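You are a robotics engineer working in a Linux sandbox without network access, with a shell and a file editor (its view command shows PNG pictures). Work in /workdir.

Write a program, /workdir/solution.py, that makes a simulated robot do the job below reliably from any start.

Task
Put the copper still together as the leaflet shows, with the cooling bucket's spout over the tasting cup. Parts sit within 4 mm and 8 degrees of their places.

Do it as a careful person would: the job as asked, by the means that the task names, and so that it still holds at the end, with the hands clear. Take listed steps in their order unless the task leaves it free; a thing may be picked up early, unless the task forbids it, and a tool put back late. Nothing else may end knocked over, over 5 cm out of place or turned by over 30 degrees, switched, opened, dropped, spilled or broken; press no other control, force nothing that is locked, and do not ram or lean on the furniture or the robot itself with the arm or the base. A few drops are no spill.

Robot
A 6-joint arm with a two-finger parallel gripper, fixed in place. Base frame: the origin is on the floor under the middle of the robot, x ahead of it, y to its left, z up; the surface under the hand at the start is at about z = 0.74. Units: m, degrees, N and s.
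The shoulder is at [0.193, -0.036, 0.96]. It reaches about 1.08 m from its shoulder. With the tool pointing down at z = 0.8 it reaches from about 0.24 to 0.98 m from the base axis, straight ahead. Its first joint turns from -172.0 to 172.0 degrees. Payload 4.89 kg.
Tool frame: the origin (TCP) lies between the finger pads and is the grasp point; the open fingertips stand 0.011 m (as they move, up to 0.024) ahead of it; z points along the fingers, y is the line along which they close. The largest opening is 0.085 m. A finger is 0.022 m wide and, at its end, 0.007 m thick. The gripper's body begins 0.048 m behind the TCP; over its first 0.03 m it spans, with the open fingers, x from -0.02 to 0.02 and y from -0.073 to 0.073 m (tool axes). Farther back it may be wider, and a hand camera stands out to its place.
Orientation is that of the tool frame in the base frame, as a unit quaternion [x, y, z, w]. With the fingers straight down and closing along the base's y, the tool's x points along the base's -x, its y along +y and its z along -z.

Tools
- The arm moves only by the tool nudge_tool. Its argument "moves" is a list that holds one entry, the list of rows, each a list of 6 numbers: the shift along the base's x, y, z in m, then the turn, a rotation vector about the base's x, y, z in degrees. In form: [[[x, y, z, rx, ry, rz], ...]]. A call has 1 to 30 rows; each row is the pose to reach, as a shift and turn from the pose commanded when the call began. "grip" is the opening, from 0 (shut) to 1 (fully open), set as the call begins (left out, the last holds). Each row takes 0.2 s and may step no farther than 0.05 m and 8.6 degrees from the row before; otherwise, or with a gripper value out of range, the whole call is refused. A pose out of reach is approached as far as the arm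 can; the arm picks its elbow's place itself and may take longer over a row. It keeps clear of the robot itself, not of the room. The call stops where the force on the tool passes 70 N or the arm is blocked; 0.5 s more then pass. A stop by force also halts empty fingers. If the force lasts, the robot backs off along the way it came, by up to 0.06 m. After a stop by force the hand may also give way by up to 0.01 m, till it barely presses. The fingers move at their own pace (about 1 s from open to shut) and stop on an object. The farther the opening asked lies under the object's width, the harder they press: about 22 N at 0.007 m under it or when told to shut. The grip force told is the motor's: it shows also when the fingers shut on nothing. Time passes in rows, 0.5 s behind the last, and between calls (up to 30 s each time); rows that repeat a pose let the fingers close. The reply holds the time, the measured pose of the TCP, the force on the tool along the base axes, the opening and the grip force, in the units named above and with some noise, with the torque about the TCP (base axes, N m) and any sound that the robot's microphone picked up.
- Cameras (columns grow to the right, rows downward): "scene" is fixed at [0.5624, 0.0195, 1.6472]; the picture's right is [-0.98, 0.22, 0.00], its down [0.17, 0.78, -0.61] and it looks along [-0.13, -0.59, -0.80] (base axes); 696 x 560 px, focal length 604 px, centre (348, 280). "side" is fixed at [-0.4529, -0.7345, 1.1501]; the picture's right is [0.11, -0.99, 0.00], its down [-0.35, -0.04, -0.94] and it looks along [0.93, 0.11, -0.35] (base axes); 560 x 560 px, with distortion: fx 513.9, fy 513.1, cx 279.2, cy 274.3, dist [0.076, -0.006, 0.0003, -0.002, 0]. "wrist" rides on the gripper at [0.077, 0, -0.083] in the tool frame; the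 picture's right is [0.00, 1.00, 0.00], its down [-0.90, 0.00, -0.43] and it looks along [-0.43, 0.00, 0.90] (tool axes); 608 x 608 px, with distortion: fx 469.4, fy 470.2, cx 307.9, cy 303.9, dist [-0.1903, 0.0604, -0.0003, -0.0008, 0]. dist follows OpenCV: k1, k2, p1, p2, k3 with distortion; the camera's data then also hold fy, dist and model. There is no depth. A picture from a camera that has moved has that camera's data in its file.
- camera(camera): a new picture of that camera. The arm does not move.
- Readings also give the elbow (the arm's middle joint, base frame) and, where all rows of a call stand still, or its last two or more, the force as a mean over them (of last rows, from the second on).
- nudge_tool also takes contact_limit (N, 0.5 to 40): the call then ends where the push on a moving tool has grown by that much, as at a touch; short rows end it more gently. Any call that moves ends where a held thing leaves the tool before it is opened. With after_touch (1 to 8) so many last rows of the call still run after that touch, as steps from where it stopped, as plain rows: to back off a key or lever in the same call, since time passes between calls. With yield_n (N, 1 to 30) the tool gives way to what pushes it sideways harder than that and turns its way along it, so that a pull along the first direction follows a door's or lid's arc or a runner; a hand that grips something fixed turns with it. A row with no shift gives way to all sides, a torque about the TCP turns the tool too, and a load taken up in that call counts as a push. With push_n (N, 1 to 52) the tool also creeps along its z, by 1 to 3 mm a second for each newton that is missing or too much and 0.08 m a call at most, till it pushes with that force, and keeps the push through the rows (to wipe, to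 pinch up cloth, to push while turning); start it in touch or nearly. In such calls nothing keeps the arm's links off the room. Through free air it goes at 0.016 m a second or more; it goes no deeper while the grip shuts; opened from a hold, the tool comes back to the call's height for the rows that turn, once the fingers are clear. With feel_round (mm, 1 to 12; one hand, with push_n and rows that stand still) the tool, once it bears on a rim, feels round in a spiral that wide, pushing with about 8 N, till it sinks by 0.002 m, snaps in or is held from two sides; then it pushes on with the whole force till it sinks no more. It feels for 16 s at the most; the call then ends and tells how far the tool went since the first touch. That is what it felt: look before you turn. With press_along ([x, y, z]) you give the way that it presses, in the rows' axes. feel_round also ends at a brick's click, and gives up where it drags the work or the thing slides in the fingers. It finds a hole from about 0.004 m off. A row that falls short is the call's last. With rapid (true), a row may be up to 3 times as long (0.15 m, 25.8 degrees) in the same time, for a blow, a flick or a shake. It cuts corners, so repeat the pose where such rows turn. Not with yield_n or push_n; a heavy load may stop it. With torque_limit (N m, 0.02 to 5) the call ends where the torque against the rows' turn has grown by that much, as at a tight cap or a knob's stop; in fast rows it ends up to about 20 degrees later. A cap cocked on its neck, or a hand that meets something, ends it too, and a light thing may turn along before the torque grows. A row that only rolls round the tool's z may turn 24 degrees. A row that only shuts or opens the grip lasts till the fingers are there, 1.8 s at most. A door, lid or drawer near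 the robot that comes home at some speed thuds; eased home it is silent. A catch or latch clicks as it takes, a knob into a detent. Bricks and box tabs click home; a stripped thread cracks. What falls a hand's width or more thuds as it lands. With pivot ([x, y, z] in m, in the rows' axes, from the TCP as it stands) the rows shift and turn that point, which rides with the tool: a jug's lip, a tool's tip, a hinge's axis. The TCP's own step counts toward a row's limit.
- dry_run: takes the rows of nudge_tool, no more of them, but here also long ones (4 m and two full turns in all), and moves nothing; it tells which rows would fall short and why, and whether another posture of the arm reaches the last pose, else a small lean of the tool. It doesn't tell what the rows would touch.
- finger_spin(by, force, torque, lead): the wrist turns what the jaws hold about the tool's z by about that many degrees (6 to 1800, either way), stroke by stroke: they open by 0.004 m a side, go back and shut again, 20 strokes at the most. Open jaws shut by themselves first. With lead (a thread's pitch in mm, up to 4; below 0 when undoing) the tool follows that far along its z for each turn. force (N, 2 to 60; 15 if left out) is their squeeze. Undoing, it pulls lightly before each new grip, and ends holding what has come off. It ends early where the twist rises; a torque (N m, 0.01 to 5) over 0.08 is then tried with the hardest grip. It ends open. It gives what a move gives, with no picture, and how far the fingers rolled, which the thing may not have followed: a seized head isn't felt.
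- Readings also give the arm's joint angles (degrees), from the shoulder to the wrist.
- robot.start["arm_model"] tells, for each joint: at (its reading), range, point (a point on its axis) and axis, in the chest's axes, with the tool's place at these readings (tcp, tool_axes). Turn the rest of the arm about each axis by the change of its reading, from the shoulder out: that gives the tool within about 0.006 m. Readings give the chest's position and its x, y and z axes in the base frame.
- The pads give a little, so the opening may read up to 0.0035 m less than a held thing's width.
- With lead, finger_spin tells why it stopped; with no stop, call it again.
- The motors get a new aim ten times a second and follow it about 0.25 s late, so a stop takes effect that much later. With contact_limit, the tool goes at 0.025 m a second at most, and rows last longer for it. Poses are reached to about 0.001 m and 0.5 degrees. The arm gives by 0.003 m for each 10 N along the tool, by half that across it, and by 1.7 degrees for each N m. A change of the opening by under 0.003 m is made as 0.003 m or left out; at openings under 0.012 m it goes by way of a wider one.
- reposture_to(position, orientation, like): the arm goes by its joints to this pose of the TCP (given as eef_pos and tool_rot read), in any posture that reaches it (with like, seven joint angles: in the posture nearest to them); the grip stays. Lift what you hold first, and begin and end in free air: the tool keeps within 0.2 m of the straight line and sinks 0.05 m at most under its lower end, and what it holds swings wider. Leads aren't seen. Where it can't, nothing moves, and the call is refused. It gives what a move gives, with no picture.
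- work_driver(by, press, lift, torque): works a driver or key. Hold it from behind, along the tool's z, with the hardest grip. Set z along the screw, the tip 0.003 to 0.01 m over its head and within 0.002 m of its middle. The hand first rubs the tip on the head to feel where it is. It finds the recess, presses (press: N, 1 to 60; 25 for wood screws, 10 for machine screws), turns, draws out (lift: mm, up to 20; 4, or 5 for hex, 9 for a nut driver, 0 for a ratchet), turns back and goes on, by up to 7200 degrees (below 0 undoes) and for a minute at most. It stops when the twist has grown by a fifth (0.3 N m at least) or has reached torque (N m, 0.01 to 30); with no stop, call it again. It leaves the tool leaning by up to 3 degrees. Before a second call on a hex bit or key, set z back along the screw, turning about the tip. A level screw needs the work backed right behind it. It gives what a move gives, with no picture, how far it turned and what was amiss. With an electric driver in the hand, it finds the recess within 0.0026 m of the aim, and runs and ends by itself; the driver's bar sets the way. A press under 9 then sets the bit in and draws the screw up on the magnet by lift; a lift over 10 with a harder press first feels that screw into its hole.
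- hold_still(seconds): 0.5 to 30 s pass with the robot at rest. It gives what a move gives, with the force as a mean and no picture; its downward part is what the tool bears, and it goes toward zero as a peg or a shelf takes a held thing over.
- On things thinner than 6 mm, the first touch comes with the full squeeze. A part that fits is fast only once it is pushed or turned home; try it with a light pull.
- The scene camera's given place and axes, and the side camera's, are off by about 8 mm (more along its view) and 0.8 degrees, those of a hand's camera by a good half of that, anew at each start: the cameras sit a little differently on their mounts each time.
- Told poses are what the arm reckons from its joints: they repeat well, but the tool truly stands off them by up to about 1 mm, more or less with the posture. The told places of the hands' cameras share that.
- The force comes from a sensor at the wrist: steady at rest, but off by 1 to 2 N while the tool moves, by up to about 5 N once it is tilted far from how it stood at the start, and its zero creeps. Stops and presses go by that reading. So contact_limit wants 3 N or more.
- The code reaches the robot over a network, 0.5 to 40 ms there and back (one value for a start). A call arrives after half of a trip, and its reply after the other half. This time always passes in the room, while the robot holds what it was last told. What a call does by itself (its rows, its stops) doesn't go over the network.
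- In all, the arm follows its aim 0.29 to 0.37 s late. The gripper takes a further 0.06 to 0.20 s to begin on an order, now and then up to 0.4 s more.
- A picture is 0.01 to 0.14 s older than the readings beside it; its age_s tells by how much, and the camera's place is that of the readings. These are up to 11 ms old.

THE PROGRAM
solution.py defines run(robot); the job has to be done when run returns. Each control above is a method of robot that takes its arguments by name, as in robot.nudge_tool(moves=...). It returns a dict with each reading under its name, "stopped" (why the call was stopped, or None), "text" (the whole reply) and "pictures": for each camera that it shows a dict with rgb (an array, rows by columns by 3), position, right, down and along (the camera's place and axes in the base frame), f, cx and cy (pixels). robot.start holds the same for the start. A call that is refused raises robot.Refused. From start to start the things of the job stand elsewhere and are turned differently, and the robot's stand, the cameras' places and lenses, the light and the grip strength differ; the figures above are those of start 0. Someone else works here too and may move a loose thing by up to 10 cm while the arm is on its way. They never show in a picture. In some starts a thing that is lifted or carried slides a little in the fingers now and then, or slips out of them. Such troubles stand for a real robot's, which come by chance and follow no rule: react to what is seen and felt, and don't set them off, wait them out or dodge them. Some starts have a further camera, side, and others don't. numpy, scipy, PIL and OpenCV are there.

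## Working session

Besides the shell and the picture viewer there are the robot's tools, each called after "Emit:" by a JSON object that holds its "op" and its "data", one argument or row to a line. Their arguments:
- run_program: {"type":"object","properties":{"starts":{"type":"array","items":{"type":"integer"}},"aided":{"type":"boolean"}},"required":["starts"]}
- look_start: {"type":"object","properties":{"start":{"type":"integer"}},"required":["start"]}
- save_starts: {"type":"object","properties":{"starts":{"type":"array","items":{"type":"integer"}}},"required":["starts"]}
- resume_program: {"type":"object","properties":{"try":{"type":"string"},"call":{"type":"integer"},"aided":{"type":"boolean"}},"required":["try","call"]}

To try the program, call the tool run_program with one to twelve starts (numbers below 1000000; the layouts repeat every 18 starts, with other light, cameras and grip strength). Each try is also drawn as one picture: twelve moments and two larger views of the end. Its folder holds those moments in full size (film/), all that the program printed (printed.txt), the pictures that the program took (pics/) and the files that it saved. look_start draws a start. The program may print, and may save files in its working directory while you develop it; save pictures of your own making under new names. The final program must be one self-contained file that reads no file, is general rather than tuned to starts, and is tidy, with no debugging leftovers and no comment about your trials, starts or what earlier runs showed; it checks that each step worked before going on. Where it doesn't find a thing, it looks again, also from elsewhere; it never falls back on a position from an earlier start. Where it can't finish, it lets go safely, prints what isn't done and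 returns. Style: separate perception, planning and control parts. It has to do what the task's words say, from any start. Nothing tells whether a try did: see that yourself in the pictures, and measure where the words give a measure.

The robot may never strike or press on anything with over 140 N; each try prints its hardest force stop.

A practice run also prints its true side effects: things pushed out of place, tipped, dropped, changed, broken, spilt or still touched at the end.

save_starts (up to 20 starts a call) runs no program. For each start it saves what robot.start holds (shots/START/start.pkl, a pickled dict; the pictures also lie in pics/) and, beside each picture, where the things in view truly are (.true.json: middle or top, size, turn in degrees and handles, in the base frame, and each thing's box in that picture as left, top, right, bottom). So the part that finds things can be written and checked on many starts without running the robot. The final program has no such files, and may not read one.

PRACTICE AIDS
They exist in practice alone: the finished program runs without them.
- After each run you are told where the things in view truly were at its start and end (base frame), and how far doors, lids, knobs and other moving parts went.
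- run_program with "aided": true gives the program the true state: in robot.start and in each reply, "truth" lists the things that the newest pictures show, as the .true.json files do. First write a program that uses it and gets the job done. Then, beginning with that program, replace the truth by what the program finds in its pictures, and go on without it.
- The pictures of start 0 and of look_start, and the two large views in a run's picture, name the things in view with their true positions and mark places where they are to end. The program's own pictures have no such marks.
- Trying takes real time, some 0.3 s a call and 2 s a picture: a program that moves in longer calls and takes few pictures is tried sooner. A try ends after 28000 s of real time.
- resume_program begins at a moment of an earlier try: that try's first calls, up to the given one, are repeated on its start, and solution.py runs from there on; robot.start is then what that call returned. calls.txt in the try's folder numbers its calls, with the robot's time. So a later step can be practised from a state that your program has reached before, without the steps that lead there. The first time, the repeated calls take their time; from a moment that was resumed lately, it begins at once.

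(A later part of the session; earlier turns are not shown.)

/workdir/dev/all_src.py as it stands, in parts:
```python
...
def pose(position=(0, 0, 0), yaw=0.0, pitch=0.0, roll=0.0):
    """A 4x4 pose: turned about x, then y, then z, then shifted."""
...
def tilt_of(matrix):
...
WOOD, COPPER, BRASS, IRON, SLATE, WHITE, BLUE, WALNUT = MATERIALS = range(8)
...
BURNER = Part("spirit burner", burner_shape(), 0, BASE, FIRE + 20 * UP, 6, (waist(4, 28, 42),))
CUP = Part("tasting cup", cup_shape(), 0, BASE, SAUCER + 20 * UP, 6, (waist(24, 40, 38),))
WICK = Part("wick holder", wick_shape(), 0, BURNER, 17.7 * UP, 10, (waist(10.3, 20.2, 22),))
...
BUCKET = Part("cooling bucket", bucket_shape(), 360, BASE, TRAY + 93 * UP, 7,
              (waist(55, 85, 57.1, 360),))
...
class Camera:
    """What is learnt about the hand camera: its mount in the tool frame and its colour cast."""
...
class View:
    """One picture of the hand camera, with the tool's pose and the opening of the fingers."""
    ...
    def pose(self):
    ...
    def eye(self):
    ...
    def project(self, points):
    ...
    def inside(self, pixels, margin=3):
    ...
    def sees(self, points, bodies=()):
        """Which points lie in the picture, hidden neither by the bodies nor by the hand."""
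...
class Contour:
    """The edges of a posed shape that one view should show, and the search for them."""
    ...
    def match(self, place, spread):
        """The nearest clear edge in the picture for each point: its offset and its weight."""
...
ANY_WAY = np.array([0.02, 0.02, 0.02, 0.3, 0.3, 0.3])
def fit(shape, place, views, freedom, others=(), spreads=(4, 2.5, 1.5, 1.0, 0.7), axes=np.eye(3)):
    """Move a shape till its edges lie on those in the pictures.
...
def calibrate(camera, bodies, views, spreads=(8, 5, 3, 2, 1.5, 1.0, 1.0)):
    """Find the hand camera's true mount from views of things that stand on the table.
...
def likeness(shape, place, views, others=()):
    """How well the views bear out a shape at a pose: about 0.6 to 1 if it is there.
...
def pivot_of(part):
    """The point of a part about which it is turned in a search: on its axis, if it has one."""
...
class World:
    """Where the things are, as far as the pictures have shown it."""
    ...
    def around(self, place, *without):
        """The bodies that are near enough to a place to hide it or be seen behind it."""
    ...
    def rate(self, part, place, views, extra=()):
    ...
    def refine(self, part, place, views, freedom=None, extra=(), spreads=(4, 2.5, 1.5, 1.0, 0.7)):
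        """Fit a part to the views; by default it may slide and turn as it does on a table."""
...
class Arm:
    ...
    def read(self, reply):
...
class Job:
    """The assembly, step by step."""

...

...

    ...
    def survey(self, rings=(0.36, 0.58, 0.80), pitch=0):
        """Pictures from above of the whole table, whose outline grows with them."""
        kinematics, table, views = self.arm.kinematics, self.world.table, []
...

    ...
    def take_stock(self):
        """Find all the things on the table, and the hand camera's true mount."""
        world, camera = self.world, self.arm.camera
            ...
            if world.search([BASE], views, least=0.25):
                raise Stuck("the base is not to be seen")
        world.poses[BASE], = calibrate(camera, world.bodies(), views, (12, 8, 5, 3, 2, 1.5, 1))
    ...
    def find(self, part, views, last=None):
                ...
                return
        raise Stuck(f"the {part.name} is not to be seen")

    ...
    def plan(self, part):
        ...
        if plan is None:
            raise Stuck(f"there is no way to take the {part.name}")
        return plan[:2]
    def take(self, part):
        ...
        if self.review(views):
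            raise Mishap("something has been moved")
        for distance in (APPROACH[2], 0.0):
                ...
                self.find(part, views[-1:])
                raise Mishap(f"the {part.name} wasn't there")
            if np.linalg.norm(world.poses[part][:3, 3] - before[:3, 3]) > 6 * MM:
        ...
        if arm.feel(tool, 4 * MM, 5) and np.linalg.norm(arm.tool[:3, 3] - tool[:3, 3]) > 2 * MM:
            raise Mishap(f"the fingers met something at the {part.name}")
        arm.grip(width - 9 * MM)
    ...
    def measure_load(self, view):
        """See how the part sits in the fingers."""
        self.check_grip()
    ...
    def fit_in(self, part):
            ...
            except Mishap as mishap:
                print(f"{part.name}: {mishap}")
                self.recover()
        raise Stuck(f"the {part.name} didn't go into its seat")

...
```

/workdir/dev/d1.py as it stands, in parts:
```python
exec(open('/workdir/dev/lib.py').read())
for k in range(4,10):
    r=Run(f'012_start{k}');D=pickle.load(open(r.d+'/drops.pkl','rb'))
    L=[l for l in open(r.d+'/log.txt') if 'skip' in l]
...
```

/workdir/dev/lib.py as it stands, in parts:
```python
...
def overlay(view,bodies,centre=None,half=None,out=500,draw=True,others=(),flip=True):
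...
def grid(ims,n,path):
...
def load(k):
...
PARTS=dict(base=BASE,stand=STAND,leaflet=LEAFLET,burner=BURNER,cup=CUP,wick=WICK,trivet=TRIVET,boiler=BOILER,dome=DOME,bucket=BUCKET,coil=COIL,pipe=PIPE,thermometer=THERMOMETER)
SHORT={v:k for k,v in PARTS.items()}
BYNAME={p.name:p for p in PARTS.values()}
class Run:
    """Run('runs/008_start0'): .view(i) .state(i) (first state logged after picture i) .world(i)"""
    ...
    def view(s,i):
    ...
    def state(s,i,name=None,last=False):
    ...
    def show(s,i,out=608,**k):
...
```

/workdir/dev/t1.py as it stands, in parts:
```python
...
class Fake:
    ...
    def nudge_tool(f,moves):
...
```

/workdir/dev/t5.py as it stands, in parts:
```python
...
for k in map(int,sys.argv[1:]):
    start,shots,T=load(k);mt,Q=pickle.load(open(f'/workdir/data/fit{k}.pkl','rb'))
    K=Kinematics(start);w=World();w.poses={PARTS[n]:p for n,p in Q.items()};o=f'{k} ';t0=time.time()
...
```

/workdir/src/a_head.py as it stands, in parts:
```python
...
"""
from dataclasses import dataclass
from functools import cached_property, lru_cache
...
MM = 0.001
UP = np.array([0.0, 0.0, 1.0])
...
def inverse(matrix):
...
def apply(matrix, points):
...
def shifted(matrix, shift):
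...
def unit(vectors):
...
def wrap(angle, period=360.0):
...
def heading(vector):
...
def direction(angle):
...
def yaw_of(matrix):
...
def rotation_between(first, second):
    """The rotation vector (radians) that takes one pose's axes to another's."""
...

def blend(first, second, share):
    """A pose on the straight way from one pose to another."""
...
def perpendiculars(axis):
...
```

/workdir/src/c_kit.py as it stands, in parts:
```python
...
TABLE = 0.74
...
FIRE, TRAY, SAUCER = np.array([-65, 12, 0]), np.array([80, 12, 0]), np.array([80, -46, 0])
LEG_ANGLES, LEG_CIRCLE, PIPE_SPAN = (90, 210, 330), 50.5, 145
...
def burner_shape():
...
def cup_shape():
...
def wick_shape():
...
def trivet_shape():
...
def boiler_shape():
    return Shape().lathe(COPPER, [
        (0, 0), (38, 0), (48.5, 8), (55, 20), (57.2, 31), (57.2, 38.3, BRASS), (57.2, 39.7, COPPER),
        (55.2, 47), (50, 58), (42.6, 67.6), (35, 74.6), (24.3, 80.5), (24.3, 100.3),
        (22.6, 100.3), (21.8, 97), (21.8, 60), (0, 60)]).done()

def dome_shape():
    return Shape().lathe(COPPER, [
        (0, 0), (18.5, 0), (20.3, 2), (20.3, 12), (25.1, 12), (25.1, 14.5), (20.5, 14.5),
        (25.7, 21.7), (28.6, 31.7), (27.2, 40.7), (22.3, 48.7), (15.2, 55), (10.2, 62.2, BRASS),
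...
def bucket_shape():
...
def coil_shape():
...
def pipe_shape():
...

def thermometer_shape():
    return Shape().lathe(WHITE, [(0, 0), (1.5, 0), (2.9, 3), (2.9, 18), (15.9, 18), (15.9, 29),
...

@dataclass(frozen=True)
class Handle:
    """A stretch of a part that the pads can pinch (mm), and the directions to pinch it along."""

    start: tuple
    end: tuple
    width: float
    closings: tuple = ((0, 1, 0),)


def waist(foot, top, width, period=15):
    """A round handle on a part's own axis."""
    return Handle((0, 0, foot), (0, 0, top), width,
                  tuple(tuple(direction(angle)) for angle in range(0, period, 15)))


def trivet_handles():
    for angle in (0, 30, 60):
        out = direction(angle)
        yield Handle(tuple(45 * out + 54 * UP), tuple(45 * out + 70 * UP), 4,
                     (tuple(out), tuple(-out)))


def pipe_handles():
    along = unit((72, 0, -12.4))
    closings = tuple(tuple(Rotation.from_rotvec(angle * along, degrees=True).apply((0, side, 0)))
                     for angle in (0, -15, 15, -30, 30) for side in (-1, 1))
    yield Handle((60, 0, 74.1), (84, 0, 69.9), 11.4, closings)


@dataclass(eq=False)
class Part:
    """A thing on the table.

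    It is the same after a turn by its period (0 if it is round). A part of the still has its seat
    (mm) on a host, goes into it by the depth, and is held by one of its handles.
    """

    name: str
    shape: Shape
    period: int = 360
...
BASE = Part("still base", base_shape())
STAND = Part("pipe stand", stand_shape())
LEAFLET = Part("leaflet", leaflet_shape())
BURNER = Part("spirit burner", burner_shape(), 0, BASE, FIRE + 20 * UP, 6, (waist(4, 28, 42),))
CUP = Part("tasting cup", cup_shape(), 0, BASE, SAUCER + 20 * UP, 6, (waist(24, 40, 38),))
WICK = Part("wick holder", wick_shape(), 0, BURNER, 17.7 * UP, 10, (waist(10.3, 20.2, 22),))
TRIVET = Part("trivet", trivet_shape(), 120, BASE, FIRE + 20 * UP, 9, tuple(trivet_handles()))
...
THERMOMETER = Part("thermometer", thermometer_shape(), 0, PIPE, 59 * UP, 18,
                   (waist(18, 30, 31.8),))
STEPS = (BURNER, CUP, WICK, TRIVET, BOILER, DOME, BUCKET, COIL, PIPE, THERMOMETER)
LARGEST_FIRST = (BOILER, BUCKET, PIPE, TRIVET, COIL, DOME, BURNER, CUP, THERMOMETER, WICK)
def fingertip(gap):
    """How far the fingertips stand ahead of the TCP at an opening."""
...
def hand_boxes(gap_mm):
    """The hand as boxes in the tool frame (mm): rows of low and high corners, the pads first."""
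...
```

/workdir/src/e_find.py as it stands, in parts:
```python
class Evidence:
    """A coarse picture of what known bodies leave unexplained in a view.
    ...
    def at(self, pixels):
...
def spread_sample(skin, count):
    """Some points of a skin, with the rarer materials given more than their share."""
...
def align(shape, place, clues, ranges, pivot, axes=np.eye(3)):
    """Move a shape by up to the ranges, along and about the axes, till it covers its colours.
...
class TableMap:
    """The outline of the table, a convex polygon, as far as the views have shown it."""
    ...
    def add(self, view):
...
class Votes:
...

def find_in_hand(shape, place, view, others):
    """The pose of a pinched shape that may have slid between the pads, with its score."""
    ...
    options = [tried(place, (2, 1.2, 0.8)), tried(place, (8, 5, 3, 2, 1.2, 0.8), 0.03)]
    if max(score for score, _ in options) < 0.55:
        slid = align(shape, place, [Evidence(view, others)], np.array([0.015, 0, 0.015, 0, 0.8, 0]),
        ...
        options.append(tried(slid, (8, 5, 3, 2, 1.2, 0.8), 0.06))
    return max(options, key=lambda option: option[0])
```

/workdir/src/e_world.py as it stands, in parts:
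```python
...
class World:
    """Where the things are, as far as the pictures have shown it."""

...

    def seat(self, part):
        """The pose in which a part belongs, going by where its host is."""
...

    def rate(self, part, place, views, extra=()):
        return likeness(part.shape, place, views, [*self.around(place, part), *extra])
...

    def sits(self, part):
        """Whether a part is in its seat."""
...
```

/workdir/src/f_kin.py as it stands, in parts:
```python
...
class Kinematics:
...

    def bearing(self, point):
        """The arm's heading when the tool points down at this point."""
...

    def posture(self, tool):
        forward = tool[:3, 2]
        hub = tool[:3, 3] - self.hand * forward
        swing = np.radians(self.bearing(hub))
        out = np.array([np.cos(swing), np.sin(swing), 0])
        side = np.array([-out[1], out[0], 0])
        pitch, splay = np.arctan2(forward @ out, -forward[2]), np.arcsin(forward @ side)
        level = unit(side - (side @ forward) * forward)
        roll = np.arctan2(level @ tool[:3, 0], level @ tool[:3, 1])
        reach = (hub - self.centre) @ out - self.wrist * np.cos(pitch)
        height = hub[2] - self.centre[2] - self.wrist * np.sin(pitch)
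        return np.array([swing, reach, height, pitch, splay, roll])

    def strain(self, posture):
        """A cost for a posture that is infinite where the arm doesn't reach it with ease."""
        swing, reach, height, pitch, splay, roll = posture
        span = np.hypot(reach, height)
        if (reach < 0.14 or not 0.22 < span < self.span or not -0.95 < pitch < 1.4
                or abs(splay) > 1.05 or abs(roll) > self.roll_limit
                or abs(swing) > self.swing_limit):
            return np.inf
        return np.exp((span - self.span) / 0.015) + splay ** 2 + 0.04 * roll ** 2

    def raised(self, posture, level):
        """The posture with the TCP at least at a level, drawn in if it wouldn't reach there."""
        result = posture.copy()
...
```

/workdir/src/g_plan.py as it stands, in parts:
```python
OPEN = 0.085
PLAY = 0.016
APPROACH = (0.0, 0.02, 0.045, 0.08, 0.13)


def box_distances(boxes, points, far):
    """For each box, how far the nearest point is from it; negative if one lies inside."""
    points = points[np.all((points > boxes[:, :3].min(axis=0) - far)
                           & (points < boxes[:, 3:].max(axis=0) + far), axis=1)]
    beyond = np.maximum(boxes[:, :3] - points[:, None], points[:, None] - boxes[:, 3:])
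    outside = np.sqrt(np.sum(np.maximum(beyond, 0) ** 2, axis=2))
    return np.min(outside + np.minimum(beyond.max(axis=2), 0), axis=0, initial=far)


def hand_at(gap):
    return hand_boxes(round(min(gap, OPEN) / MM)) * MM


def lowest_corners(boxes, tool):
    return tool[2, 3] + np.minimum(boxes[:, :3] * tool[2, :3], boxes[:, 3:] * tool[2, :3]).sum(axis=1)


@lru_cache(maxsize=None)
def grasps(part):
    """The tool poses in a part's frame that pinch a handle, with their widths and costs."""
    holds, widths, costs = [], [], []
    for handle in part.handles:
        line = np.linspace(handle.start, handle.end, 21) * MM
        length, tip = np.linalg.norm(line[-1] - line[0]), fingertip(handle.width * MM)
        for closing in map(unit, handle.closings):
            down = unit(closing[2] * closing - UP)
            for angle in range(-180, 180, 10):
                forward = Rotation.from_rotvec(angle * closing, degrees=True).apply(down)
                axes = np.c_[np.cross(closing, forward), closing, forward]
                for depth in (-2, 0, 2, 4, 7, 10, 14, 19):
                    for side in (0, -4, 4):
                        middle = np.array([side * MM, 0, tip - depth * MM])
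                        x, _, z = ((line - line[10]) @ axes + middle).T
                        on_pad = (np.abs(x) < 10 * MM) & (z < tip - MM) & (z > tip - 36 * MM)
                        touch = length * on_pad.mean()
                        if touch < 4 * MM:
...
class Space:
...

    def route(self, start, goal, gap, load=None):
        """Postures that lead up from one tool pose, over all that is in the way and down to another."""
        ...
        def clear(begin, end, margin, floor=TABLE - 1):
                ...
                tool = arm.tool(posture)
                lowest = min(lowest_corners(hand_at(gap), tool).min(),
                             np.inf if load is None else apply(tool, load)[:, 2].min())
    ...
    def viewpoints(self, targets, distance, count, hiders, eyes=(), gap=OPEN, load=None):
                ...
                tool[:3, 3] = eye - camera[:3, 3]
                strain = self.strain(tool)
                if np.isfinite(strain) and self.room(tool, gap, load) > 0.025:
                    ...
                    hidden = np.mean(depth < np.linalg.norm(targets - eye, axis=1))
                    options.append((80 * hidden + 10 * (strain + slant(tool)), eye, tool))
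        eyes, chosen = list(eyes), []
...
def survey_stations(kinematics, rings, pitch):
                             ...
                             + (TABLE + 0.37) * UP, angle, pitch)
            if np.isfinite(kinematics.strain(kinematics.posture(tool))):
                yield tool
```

View /workdir/dev/o.png

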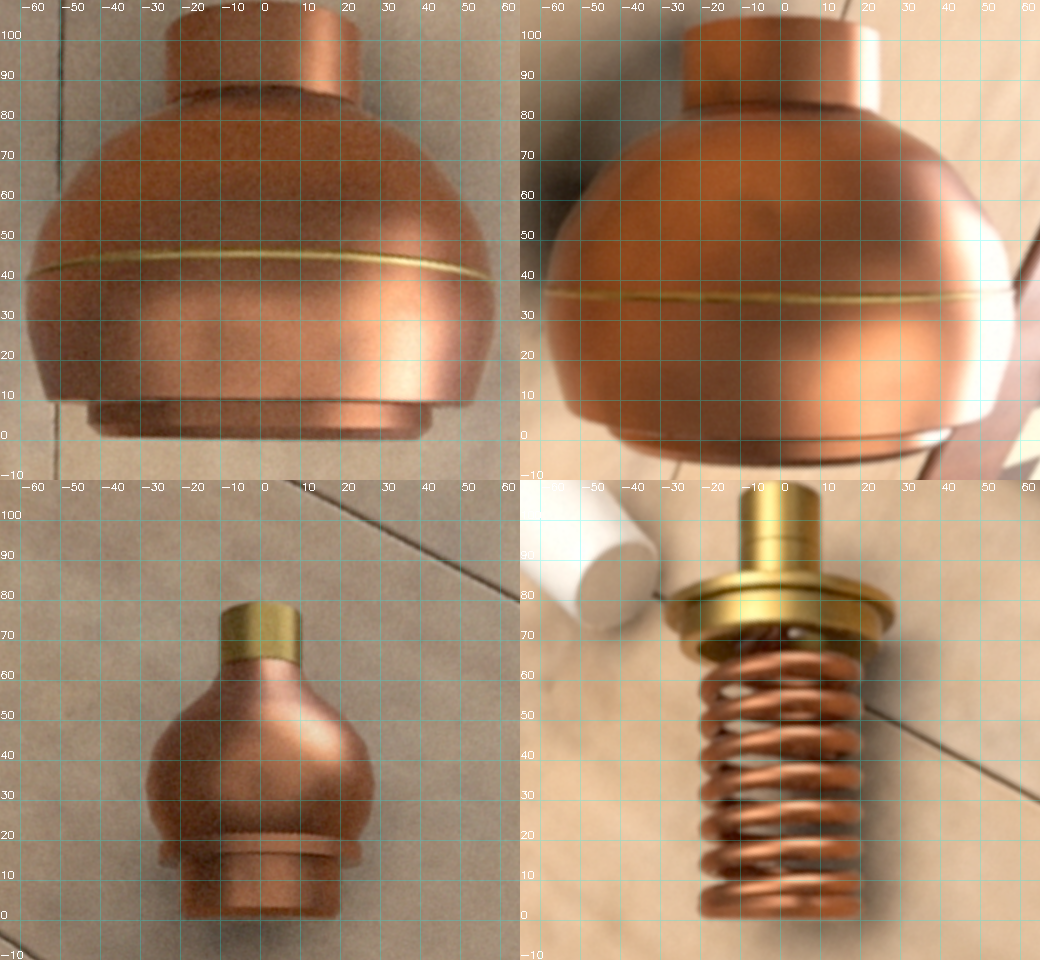

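```bash
cd /workdir && cat dev/dims.py; python3 - <<'EOF'
s=open('/workdir/src/c_kit.py').read()
s=s.replace("""(0, 0), (38, 0), (48.5, 8), (55, 20), (57.2, 31), (57.2, 38.3, BRASS), (57.2, 39.7, COPPER),
        (55.2, 47), (50, 58), (42.6, 67.6), (35, 74.6), (24.3, 80.5), (24.3, 100.3),
        (22.6, 100.3), (21.8, 97), (21.8, 60), (0, 60)])""","""(0, 0), (41.2, 0), (42.6, 1.5), (42.6, 8), (52.3, 8), (55.3, 20), (57.2, 31),
        (57.2, 38.3, BRASS), (57.2, 39.7, COPPER), (55.2, 47), (50, 58), (42.6, 67.6), (35, 74.6),
        (24.3, 80.5), (24.3, 100.3), (22.6, 100.3), (21.8, 97), (21.8, 60), (0, 60)])""")
s=s.replace("(18.5, 0), (20.3, 2), (20.3, 12), (25.1, 12), (25.1, 14.5), (20.5, 14.5),","(18.6, 0), (19.9, 1.5), (19.9, 14), (25.1, 14), (25.1, 17), (23.3, 17),")
open('/workdir/src/c_kit.py','w').write(s)
exec(open('/workdir/dev/lib.py').read())
ims=[]
for k,name in ((5,'thermometer'),(4,'wick holder'),(6,'wick holder'),(4,'tasting cup'),(7,'boiler'),(7,'dome')):
    r=Run(f'012_start{k}');D=pickle.load(open(r.d+'/drops.pkl','rb'));d=[x for x in D if x[0]==name][0];p=BYNAME[name]
    pl=[x for x in r.states if x[1]>=d[2] and name in x[3]][0][3][name]
    V=[r.view(i) for i in range(d[1],d[2])];pl=fit(p.shape,pl,V,ANY_WAY);print(name,likeness(p.shape,pl,V[3:]))
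    ims+=[overlay(v,[(p.shape,pl)],out=300) for v in V[4:]]
r=Run('012_start8');I=[i for i,p in enumerate(r.pics) if 51<p[0]<81];pl=r.state(I[-1],last=True)[3]['thermometer']
ims+=[overlay(r.view(i),[(THERMOMETER.shape,pl)],out=300) for i in I[:4]]
grid(ims,4,'/workdir/dev/o.png')
EOF
```

```text
from lib import *
from scipy.spatial import cKDTree
def dimfit(build,P,free,items,mount=None,spreads=(3,2,1.5,1,0.7,0.7),freedom=SLIDE_AND_TURN,jit=0.0002):
    """items: list of (place, views[, others]); returns P, places. Each view may shift by jit."""
    P=dict(P);places=[it[0] for it in items];allv=[(i,v) for i,it in enumerate(items) for v in it[1]]
    nf=len(free);n=nf+6+6*len(items)+3*len(allv);jitter=np.zeros((len(allv),3));x0=np.array([P[k] for k in free]);
    for sp in spreads:
      for rep in range(2):
        sh=build(**P);pert=[build(**{**P,k:P[k]+0.01}) for k in free]
        N=np.eye(n)*1.0;r=np.zeros(n);res=[]
        N[:nf,:nf]=np.eye(nf)*0.3
        for j,(i,v) in enumerate(allv):
            pl=shifted(places[i],jitter[j]);c=Contour(v,sh,pl,items[i][2] if len(items[i])>2 else ())
            if len(c)<10: continue
            pts,sl,off,w=c.match(pl,sp);rows=np.zeros((len(pts),n));eye=apply(inverse(pl),v.eye)
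            for k,s2 in enumerate(pert):
                o,tg,_=s2.outline(eye);d,ix=cKDTree(np.c_[o,np.abs(tg)*1e-3]).query(np.c_[c.points,np.abs(c.tangents)*1e-3]);disp=(o[ix]-c.points)*(d<1e-4)[:,None]
                rows[:,k]=np.sum(disp@pl[:3,:3].T*sl,1)/0.01
            if mount: rows[:,nf:nf+6]=-twist_rows(pts,sl,v.eye)@np.kron(np.eye(2),v.tool[:3,:3])*ANY_WAY
            a=nf+6+6*i;rows[:,a:a+6]=twist_rows(pts,sl,pl[:3,3])*freedom
            a=nf+6+6*len(items)+3*j;rows[:,a:a+3]=sl*jit*0.3;r[a:a+3]-=jitter[j]/(jit*0.3)
            N+=(rows.T*w)@rows;r+=(rows.T*w)@off;res.append((np.sqrt(np.sum(w*off**2)/w.sum()),w.mean()))
        st=np.linalg.solve(N,r)*1.3
        for k,key in enumerate(free): P[key]+=np.clip(st[k],-1,1)
        if mount: mount.pose=twisted(mount.pose,st[nf:nf+6]*ANY_WAY,mount.pose[:3,3])
        for i in range(len(items)): places[i]=twisted(places[i],st[nf+6+6*i:nf+12+6*i]*freedom,places[i][:3,3])
        jitter+=st[nf+6+6*len(items):].reshape(-1,3)*jit*0.3
    sd=np.sqrt(np.diag(np.linalg.inv(N)))
    print(' '.join(f'{k}={P[k]:.2f}({sd[i]:.2f})' for i,k in enumerate(free)));print('rms,w',np.mean(res,0).round(2),'jitter mm',(jitter.std(0)/MM).round(2),[(p[:3,3].round(4),round(yaw_of(p),2)) for p in places])
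    return P,places
def ring(ro,ri,z0,z1,ch): return [(ro,z0),(ro,z1),(ri+ch,z1),(ri,z1-ch),(ri,z0),(ro,z0)]
thermometer 0.7999815267441548
wick holder 0.7578674246050497
wick holder 0.763751430328129
tasting cup 0.8367719839970372
boiler 0.6725675920170773
dome 0.8323231821997522
```

View /workdir/dev/o.png

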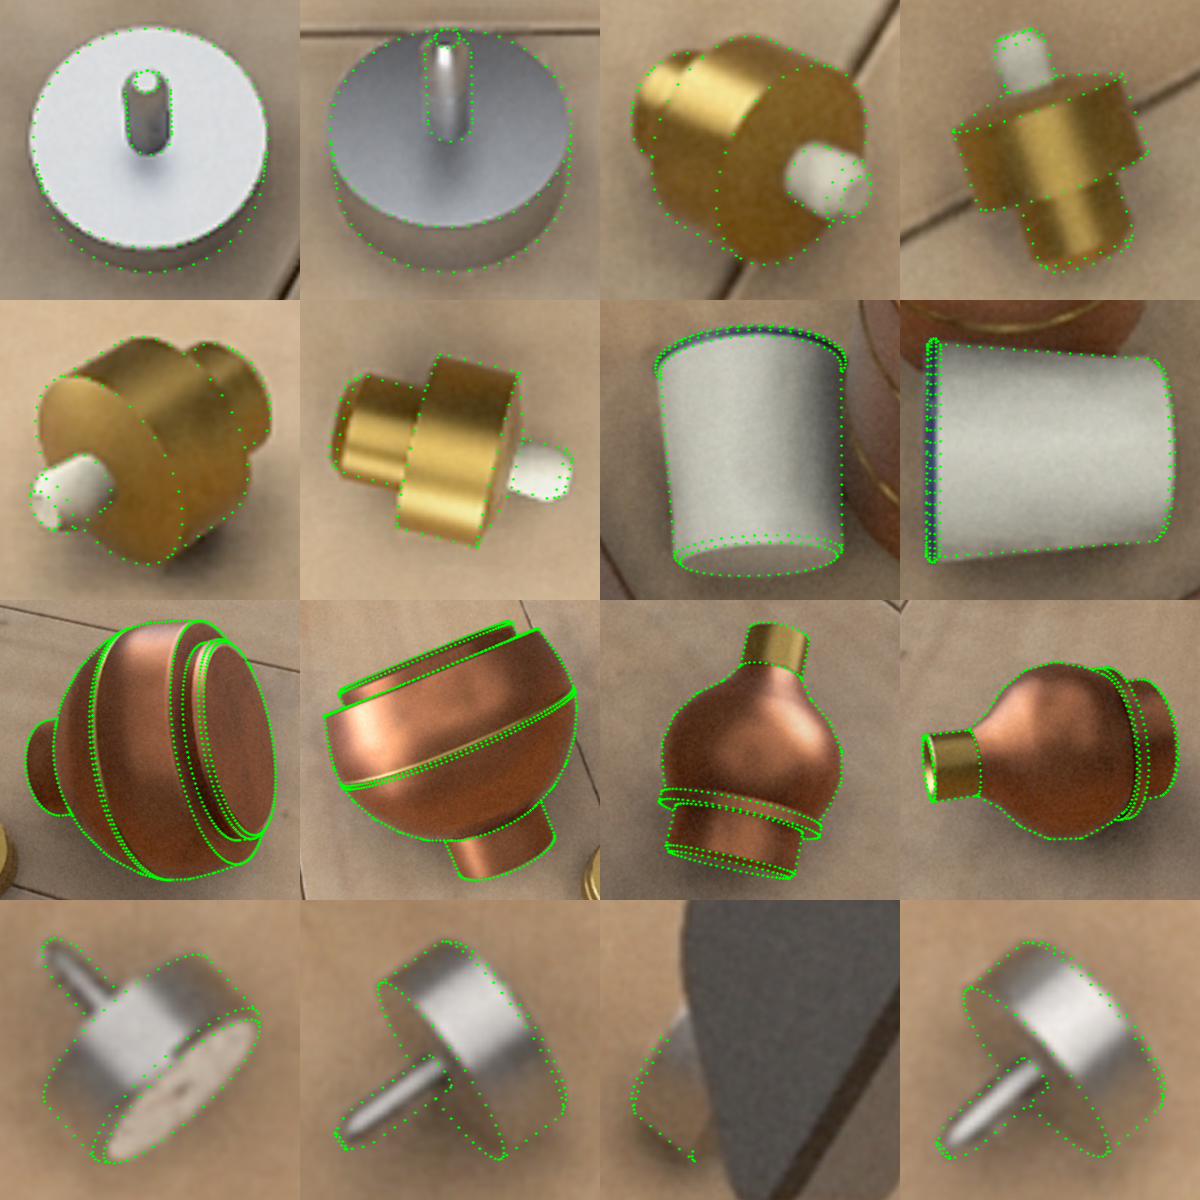

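```bash
cd /workdir && cat > dev/d2.py <<'EOF'
exec(open('/workdir/dev/lib.py').read())
def edges(p,pl,V,o):
    w=np.concatenate([[0.5]]+[c.match(pl,1.0)[3] for c in (Contour(v,p.shape,pl,o) for v in V) if len(c)>5]);return w.mean(),np.sum(w-0.5)
for k in range(4,10):
    r=Run(f'012_start{k}');D=pickle.load(open(r.d+'/drops.pkl','rb'))
    for name,n0,n1,last,known,t in D:
        p=BYNAME[name]
        if p not in(BURNER,CUP,BUCKET,WICK,THERMOMETER): continue
        w=World();w.poses={BYNAME[n]:m for n,m in known.items()}
        pl=[x for x in r.states if x[1]>=n1 and name in x[3]][0][3][name]
        V=[r.view(i) for i in range(n0,n1)];o=w.around(pl,p)
        fl=pl@pose(pivot_of(p))@pose(roll=180)@pose(-pivot_of(p));s=f'{k} {name[:8]} {tilt_of(pl):.0f}'
        for q in (pl,fl):
            q=w.refine(p,q,V,ANY_WAY);s+=' |'
            for U in (V[:3],V[3:]): e=edges(p,q,U,o);s+=f'  L{w.rate(p,q,U) or 0:.2f} e{e[0]:.2f} S{e[1]:.0f}'
        print(s)
EOF
python3 dev/d2.py
```

```text
4 thermome 0 |  L0.76 e0.65 S58  L0.72 e0.64 S53 |  L0.22 e0.39 S-41  L0.14 e0.28 S-83
4 wick hol 62 |  L0.72 e0.58 S25  L0.76 e0.57 S22 |  L0.34 e0.38 S-42  L0.30 e0.36 S-52
4 tasting  85 |  L0.74 e0.68 S116  L0.83 e0.63 S98 |  L0.51 e0.53 S16  L0.42 e0.37 S-94
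4 spirit b 180 |  L0.89 e0.66 S86  L0.78 e0.56 S30 |  L0.94 e0.69 S107  L0.92 e0.66 S88
4 cooling  90 |  L0.77 e0.58 S117  L0.71 e0.56 S84 |  L0.57 e0.44 S-90  L0.48 e0.40 S-145
5 thermome 180 |  L0.86 e0.71 S79  L0.80 e0.69 S71 |  L0.83 e0.68 S70  L0.68 e0.58 S32
5 wick hol 62 |  L0.79 e0.61 S39  L0.79 e0.59 S33 |  L0.35 e0.43 S-27  L0.34 e0.35 S-51
5 tasting  0 |  L0.67 e0.70 S189  L0.76 e0.69 S177 |  L0.24 e0.45 S-35  L0.29 e0.40 S-65
5 spirit b 180 |  L0.94 e0.69 S102  L0.85 e0.61 S60 |  L0.99 e0.72 S124  L0.97 e0.70 S108
5 cooling  90 |  L0.90 e0.66 S221  L0.92 e0.67 S234 |  L0.57 e0.45 S-75  L0.50 e0.40 S-142
6 thermome 0 |  L0.84 e0.67 S67  L0.74 e0.67 S63 |  L0.26 e0.38 S-44  L0.14 e0.27 S-85
6 wick hol 90 |  L0.72 e0.59 S34  L0.76 e0.58 S30 |  L0.34 e0.45 S-17  L0.31 e0.39 S-38
6 tasting  180 |  L0.78 e0.72 S147  L0.85 e0.70 S110 |  L0.29 e0.39 S-103  L0.38 e0.39 S-83
6 spirit b 180 |  L0.91 e0.67 S94  L0.77 e0.57 S35 |  L0.96 e0.72 S119  L0.94 e0.69 S102
6 cooling  90 |  L0.79 e0.62 S177  L0.82 e0.64 S162 |  L0.55 e0.43 S-102  L0.49 e0.40 S-124
7 thermome 180 |  L0.60 e0.66 S48  L0.62 e0.67 S60 |  L0.59 e0.64 S45  L0.51 e0.54 S16
7 wick hol 62 |  L0.78 e0.60 S36  L0.75 e0.57 S23 |  L0.33 e0.41 S-33  L0.29 e0.35 S-50
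7 tasting  85 |  L0.76 e0.69 S162  L0.82 e0.63 S92 |  L0.53 e0.54 S24  L0.41 e0.37 S-93
7 spirit b 180 |  L0.85 e0.65 S83  L0.78 e0.55 S29 |  L0.90 e0.69 S106  L0.92 e0.66 S85
7 cooling  90 |  L0.78 e0.58 S108  L0.80 e0.59 S122 |  L0.54 e0.43 S-103  L0.49 e0.40 S-131
8 tasting  0 |  L0.67 e0.67 S163  L0.83 e0.65 S148 |  L0.28 e0.48 S-15  L0.27 e0.39 S-72
8 spirit b 180 |  L0.87 e0.65 S81  L0.76 e0.57 S36 |  L0.92 e0.69 S102  L0.92 e0.68 S91
8 cooling  90 |  L0.77 e0.62 S181  L0.77 e0.61 S139 |  L0.52 e0.43 S-96  L0.46 e0.39 S-145
9 thermome 180 |  L0.77 e0.64 S54  L0.70 e0.60 S39 |  L0.74 e0.62 S46  L0.58 e0.50 S1
9 wick hol 62 |  L0.66 e0.51 S5  L0.68 e0.53 S11 |  L0.27 e0.34 S-59  L0.28 e0.33 S-65
9 tasting  85 |  L0.80 e0.65 S126  L0.76 e0.61 S90 |  L0.54 e0.51 S8  L0.35 e0.33 S-121
9 spirit b 180 |  L0.75 e0.62 S63  L0.75 e0.55 S26 |  L0.80 e0.65 S83  L0.92 e0.67 S93
9 cooling  90 |  L0.75 e0.55 S75  L0.81 e0.60 S137 |  L0.57 e0.44 S-92  L0.48 e0.39 S-142
```

```bash
cd /workdir && python3 - <<'EOF'
import re
# ---------------- kit
s=open('src/c_kit.py').read()
a=s.index('@dataclass(frozen=True)\nclass Handle');b=s.index('@dataclass(eq=False)\nclass Part')
s=s[:a]+'''@dataclass(frozen=True)
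class Handle:
    """A stretch of a part that the pads can pinch (mm), the directions to pinch it along and a cost."""

    start: tuple
    end: tuple
    width: float
    closings: tuple
    cost: float = 0.0


def rod(start, end, width, cost=0.0, period=360):
    """A round handle."""
    along = unit(np.subtract(end, start))
    closings = [Rotation.from_rotvec(angle * along, degrees=True).apply(perpendiculars(along)[0])
                for angle in range(0, period, 15)]
    return Handle(start, end, width, tuple(map(tuple, closings)), cost)


def waist(foot, top, width, cost=0.0, period=15):
    """A round handle on a part's own axis."""
    return rod((0, 0, foot), (0, 0, top), width, cost, period)


def trivet_handles():
    for angle in (0, 30, 60):
        out = direction(angle)
        yield Handle(tuple(45.4 * out + 54 * UP), tuple(45.4 * out + 70 * UP), 4,
                     (tuple(out), tuple(-out)))
    yield rod((0, LEG_CIRCLE, 20), (0, LEG_CIRCLE, 46), 7.7, 4)


def pipe_handles():
    yield rod((60, 0, 74.1), (84, 0, 69.9), 11.4)
    yield rod((24, 0, 67.4), (48, 0, 73.6), 11.4, 3)
    yield rod((100, 0, 67.2), (124, 0, 63), 11.4, 3)
    yield rod((PIPE_SPAN, 0, 20), (PIPE_SPAN, 0, 44), 11.4, 4)


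'''+s[b:]
a=s.index('BURNER = Part(');b=s.index('STEPS = ')
s=s[:a]+'''BURNER = Part("spirit burner", burner_shape(), 0, BASE, FIRE + 20 * UP, 6, (waist(2, 28, 42),))
CUP = Part("tasting cup", cup_shape(), 0, BASE, SAUCER + 20 * UP, 6,
           (waist(24, 40, 38), waist(4, 24, 34, 2)))
WICK = Part("wick holder", wick_shape(), 0, BURNER, 17.7 * UP, 10, (waist(10.3, 20.2, 22),))
TRIVET = Part("trivet", trivet_shape(), 120, BASE, FIRE + 20 * UP, 9, tuple(trivet_handles()))
BOILER = Part("boiler", boiler_shape(), 0, TRIVET, 62 * UP, 8, (waist(81, 100, 48.6),))
DOME = Part("dome", dome_shape(), 0, BOILER, 86.2 * UP, 14,
            (waist(62.5, 76, 20.4), waist(27, 37, 57, 3)))
BUCKET = Part("cooling bucket", bucket_shape(), 360, BASE, TRAY + 93 * UP, 7,
              (waist(55, 85, 57.1, 0, 360), waist(20, 55, 57.1, 2, 360)))
COIL = Part("coil", coil_shape(), 90, BUCKET, 11 * UP, 74,
            (waist(79, 105, 20.5, 0, 90), waist(30, 60, 40, 4, 90)))
PIPE = Part("swan neck", pipe_shape(), 360, DOME, 26.8 * UP, 15, tuple(pipe_handles()))
THERMOMETER = Part("thermometer", thermometer_shape(), 0, PIPE, 59 * UP, 18, (waist(18, 30, 31.8),))

'''+s[b:]
open('src/c_kit.py','w').write(s)

# ---------------- kinematics
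s=open('src/f_kin.py').read()
a=s.index('    def bearing');b=s.index('    def raised')
s=s[:a]+'''    def posture(self, tool):
        """The posture for a tool pose, or one for each of an array of them."""
        forward = tool[..., :3, 2]
        x, y, z = np.moveaxis(tool[..., :3, 3] - self.hand * forward - self.centre, -1, 0)
        swing = np.arctan2(y, x) - np.arcsin(self.offset / np.maximum(np.hypot(x, y), 0.2))
        cos, sin = np.cos(swing), np.sin(swing)
        out = cos[..., None] * tool[..., 0, :3] + sin[..., None] * tool[..., 1, :3]
        side = cos[..., None] * tool[..., 1, :3] - sin[..., None] * tool[..., 0, :3]
        pitch = np.arctan2(out[..., 2], -forward[..., 2])
        return np.array([swing, x * cos + y * sin - self.wrist * np.cos(pitch),
                         z - self.wrist * np.sin(pitch), pitch,
                         np.arcsin(np.clip(side[..., 2], -1, 1)),
                         np.arctan2(side[..., 0], side[..., 1])])

    def strain(self, tool):
        """A cost for tool poses that is infinite where the arm doesn't reach them with ease."""
        swing, reach, height, pitch, splay, roll = self.posture(tool)
        span = np.hypot(reach, height)
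        easy = ((reach > 0.14) & (0.22 < span) & (span < self.span) & (-0.95 < pitch) & (pitch < 1.7)
                & (np.abs(splay) < 1.1) & (np.abs(roll) < self.roll_limit)
                & (np.abs(swing) < self.swing_limit))
        return np.where(easy, np.exp((span - self.span) / 0.015) + splay ** 2 + 0.04 * roll ** 2,
                        np.inf)

'''+s[b:]
open('src/f_kin.py','w').write(s)

# ---------------- planner
s=open('src/g_plan.py').read()
a=s.index('    def route(');tail=s[a:]
tail=tail.replace('strain = self.strain(tool)','strain = self.kinematics.strain(tool)').replace('np.isfinite(kinematics.strain(kinematics.posture(tool)))','np.isfinite(kinematics.strain(tool))').replace('slant(tool))','slant(tool[2]))')
s='''OPEN = 0.085
PLAY = 0.016
APPROACH = (0.0, 0.02, 0.045, 0.08, 0.13)
TIGHT = 3.5 * MM


def box_distances(boxes, points, far):
    """For each box, how far the nearest point is from it; negative if one lies inside."""
    middles, halves = (boxes[:, :3] + boxes[:, 3:]) / 2, (boxes[:, 3:] - boxes[:, :3]) / 2
    for axis in (2, 0, 1):
        points = points[(points[:, axis] > boxes[:, axis].min() - far)
                        & (points[:, axis] < boxes[:, 3 + axis].max() + far)]
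    x, y, z = (np.abs(points[:, k] - middles[:, k, None]) - halves[:, k, None] for k in range(3))
    outside = np.sqrt(np.maximum(x, 0) ** 2 + np.maximum(y, 0) ** 2 + np.maximum(z, 0) ** 2)
    return np.min(outside + np.minimum(np.maximum(np.maximum(x, y), z), 0), axis=1, initial=far)


def hand_at(gap):
    return hand_boxes(round(min(gap, OPEN) / MM)) * MM


def headroom(boxes, upward):
    """How high boxes are over the table, given the row of the tool's pose that tells heights."""
    middles, halves = (boxes[:, :3] + boxes[:, 3:]) / 2, (boxes[:, 3:] - boxes[:, :3]) / 2
    return (upward[..., 3:] + upward[..., :3] @ middles.T - np.abs(upward[..., :3]) @ halves.T
            - TABLE)


def slant(upward):
    """A cost for a tool that doesn't point straight down, given the same row."""
    return 10 * (1 + upward[..., 2])


def attitude_cost(upward, width):
    """The cost of a pinching tool's slant; infinite where the hand would meet the table."""
    heights = np.minimum(*(headroom(hand_at(gap), upward) for gap in (width, width + PLAY)))
    heights[..., :2] *= 2
    return np.where(heights.min(axis=-1) > TIGHT, slant(upward), np.inf)


@lru_cache(maxsize=None)
def grasps(handle):
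    """The tool poses in a part's frame that pinch a handle, with their costs."""
    line = np.linspace(handle.start, handle.end, 21) * MM
    length, tip = np.linalg.norm(line[-1] - line[0]), fingertip(handle.width * MM)
    middles = np.array([(side * MM, 0, tip - depth * MM) for side in (0, -4, 4, -7, 7)
                        for depth in (-2, 0, 2, 4, 7, 10, 14, 19)])
    holds, costs = [], []
    for closing in map(unit, handle.closings):
        first = unit(np.cross(closing, np.cross(line[0] - line[-1], closing)) * 1e-3
                     + closing[2] * closing - UP)
        for angle in np.radians(range(0, 360, 10)):
            forward = np.cos(angle) * first + np.sin(angle) * np.cross(closing, first)
            hold = np.eye(4)
            hold[:3, :3] = np.c_[np.cross(closing, forward), closing, forward]
            x, _, z = np.moveaxis((line - line[10]) @ hold[:3, :3] + middles[:, None], -1, 0)
            on_pad = (np.abs(x) < 10 * MM) & (z < tip - MM) & (z > tip - 36 * MM)
            for middle, across, along, on in zip(middles, x, z, on_pad):
                touch = length * on.mean()
                if touch >= 4 * MM:
                    holds.append(shifted(hold, line[10] - hold[:3, :3] @ middle))
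                    costs.append(5 * np.exp(-touch / (5 * MM)) + 0.03 * abs(middle[0]) / MM
                                 + 2.5 * np.exp((along[on].mean() - tip) / (4 * MM))
                                 + 2.5 * np.exp((np.abs(across[on]).min() - 11 * MM) / (3 * MM)))
    return np.array(holds), np.array(costs) + handle.cost


def fits_hand(part, hold, width):
    """Whether the hand keeps clear of the part as it comes, open, and as it pinches it."""
    points = apply(inverse(hold), part.shape.cloud)
    return all(box_distances(hand_at(gap), points + back * UP, 2 * MM).min() > margin
               for gap, back, margin in ((width + 2.5 * MM, 0, 0), (width + PLAY, 0, 1.5 * MM),
                                         (width + PLAY, 0.015, MM), (width + PLAY, 0.035, MM)))


def copies(period):
    return np.array([pose(yaw=angle) for angle in range(0, 360, period or 15)])


@dataclass
class Goals:
    """Poses for a part: each of some attitudes at each of some sites, which keep heights."""

    attitudes: np.ndarray
    rise: float
    sites: np.ndarray = field(default_factory=lambda: np.eye(4)[None])

    def floor(self, holds, width):
        """For each hold, a cost that no tool pose for these goals is under."""
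        return np.min([attitude_cost(row @ holds, width) for row in self.attitudes[:, 2]], axis=0)

    def poses(self, hold, width):
        """The goals that come into question for a hold."""
        costs = attitude_cost(self.attitudes[:, 2] @ hold, width)
        return (self.sites[:, None] @ self.attitudes[costs < costs.min() + 1]).reshape(-1, 4, 4)


def put_down_goals(part, tilt, sites):
    """Ways to leave a part on the table, first those that bring it nearest to standing upright.

    The tilt is the one that it has lain at.
    """
    steady = [rest for rest in rests(part) if steadiness(part.shape, -rest[2, :3], 15) > -0.25 * MM]
    for rest in sorted(steady, key=lambda rest: max(tilt_of(rest) - tilt, 0) + tilt_of(rest)):
        turns = np.eye(4)[None] if tilt_of(rest) < 5 else copies(part.period)
        yield Goals(shifted(rest, TABLE * UP) @ turns, 0.025, sites)


class Space:
    """The room that the arm has among some bodies."""

    FAR = 0.03

    def __init__(self, kinematics, bodies):
        self.kinematics = kinematics
        self.clouds = [(apply(place, shape.middle), shape.reach, apply(place, shape.cloud))
                       for shape, place in bodies]
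        self.tree = cKDTree(np.vstack([np.zeros((1, 3)), *(cloud for *_, cloud in self.clouds)]))

    def room(self, tool, gap, load=None):
        """The least clearance of the arm, the hand and its load, which is points in the tool frame.

        The pads, whose place is known best, count as farther off than they are.
        """
        boxes, centre = hand_at(gap), apply(tool, (0.02, 0, -0.06))
        near = [cloud for middle, reach, cloud in self.clouds
                if np.linalg.norm(middle - centre) < reach + 0.16]
        hand = np.minimum(headroom(boxes, tool[2]), box_distances(
            boxes, apply(inverse(tool), np.vstack([np.zeros((1, 3)), *near])), self.FAR))
        hand[:2] *= 2
        links = self.kinematics.links(self.kinematics.posture(tool))
        room = min(hand.min(), self.distance(links, 0.06 + self.FAR) - 0.06)
        return room if load is None else min(room, self.distance(apply(tool, load), self.FAR))

    def distance(self, points, far):
        return min(self.tree.query(points, distance_upper_bound=far)[0].min(), far,
                   points[:, 2].min() - TABLE)

    def best_tool(self, tools, width, rise, bound=np.inf, extra=0.0):
        """Of tool poses at which to take or leave a part, the best one's cost and index.

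        The hand needs room to come or go along its fingers, open, and to rise with the part.
        """
        stations = np.repeat(tools[None], len(APPROACH) + 4, axis=0)
        stations[:len(APPROACH), :, :3, 3] -= np.multiply.outer(APPROACH, tools[:, :3, 2])
        stations[len(APPROACH):, :, 2, 3] += np.linspace(0, rise, 4)[:, None]
        gaps = [width + PLAY] * len(APPROACH) + [width] * 4
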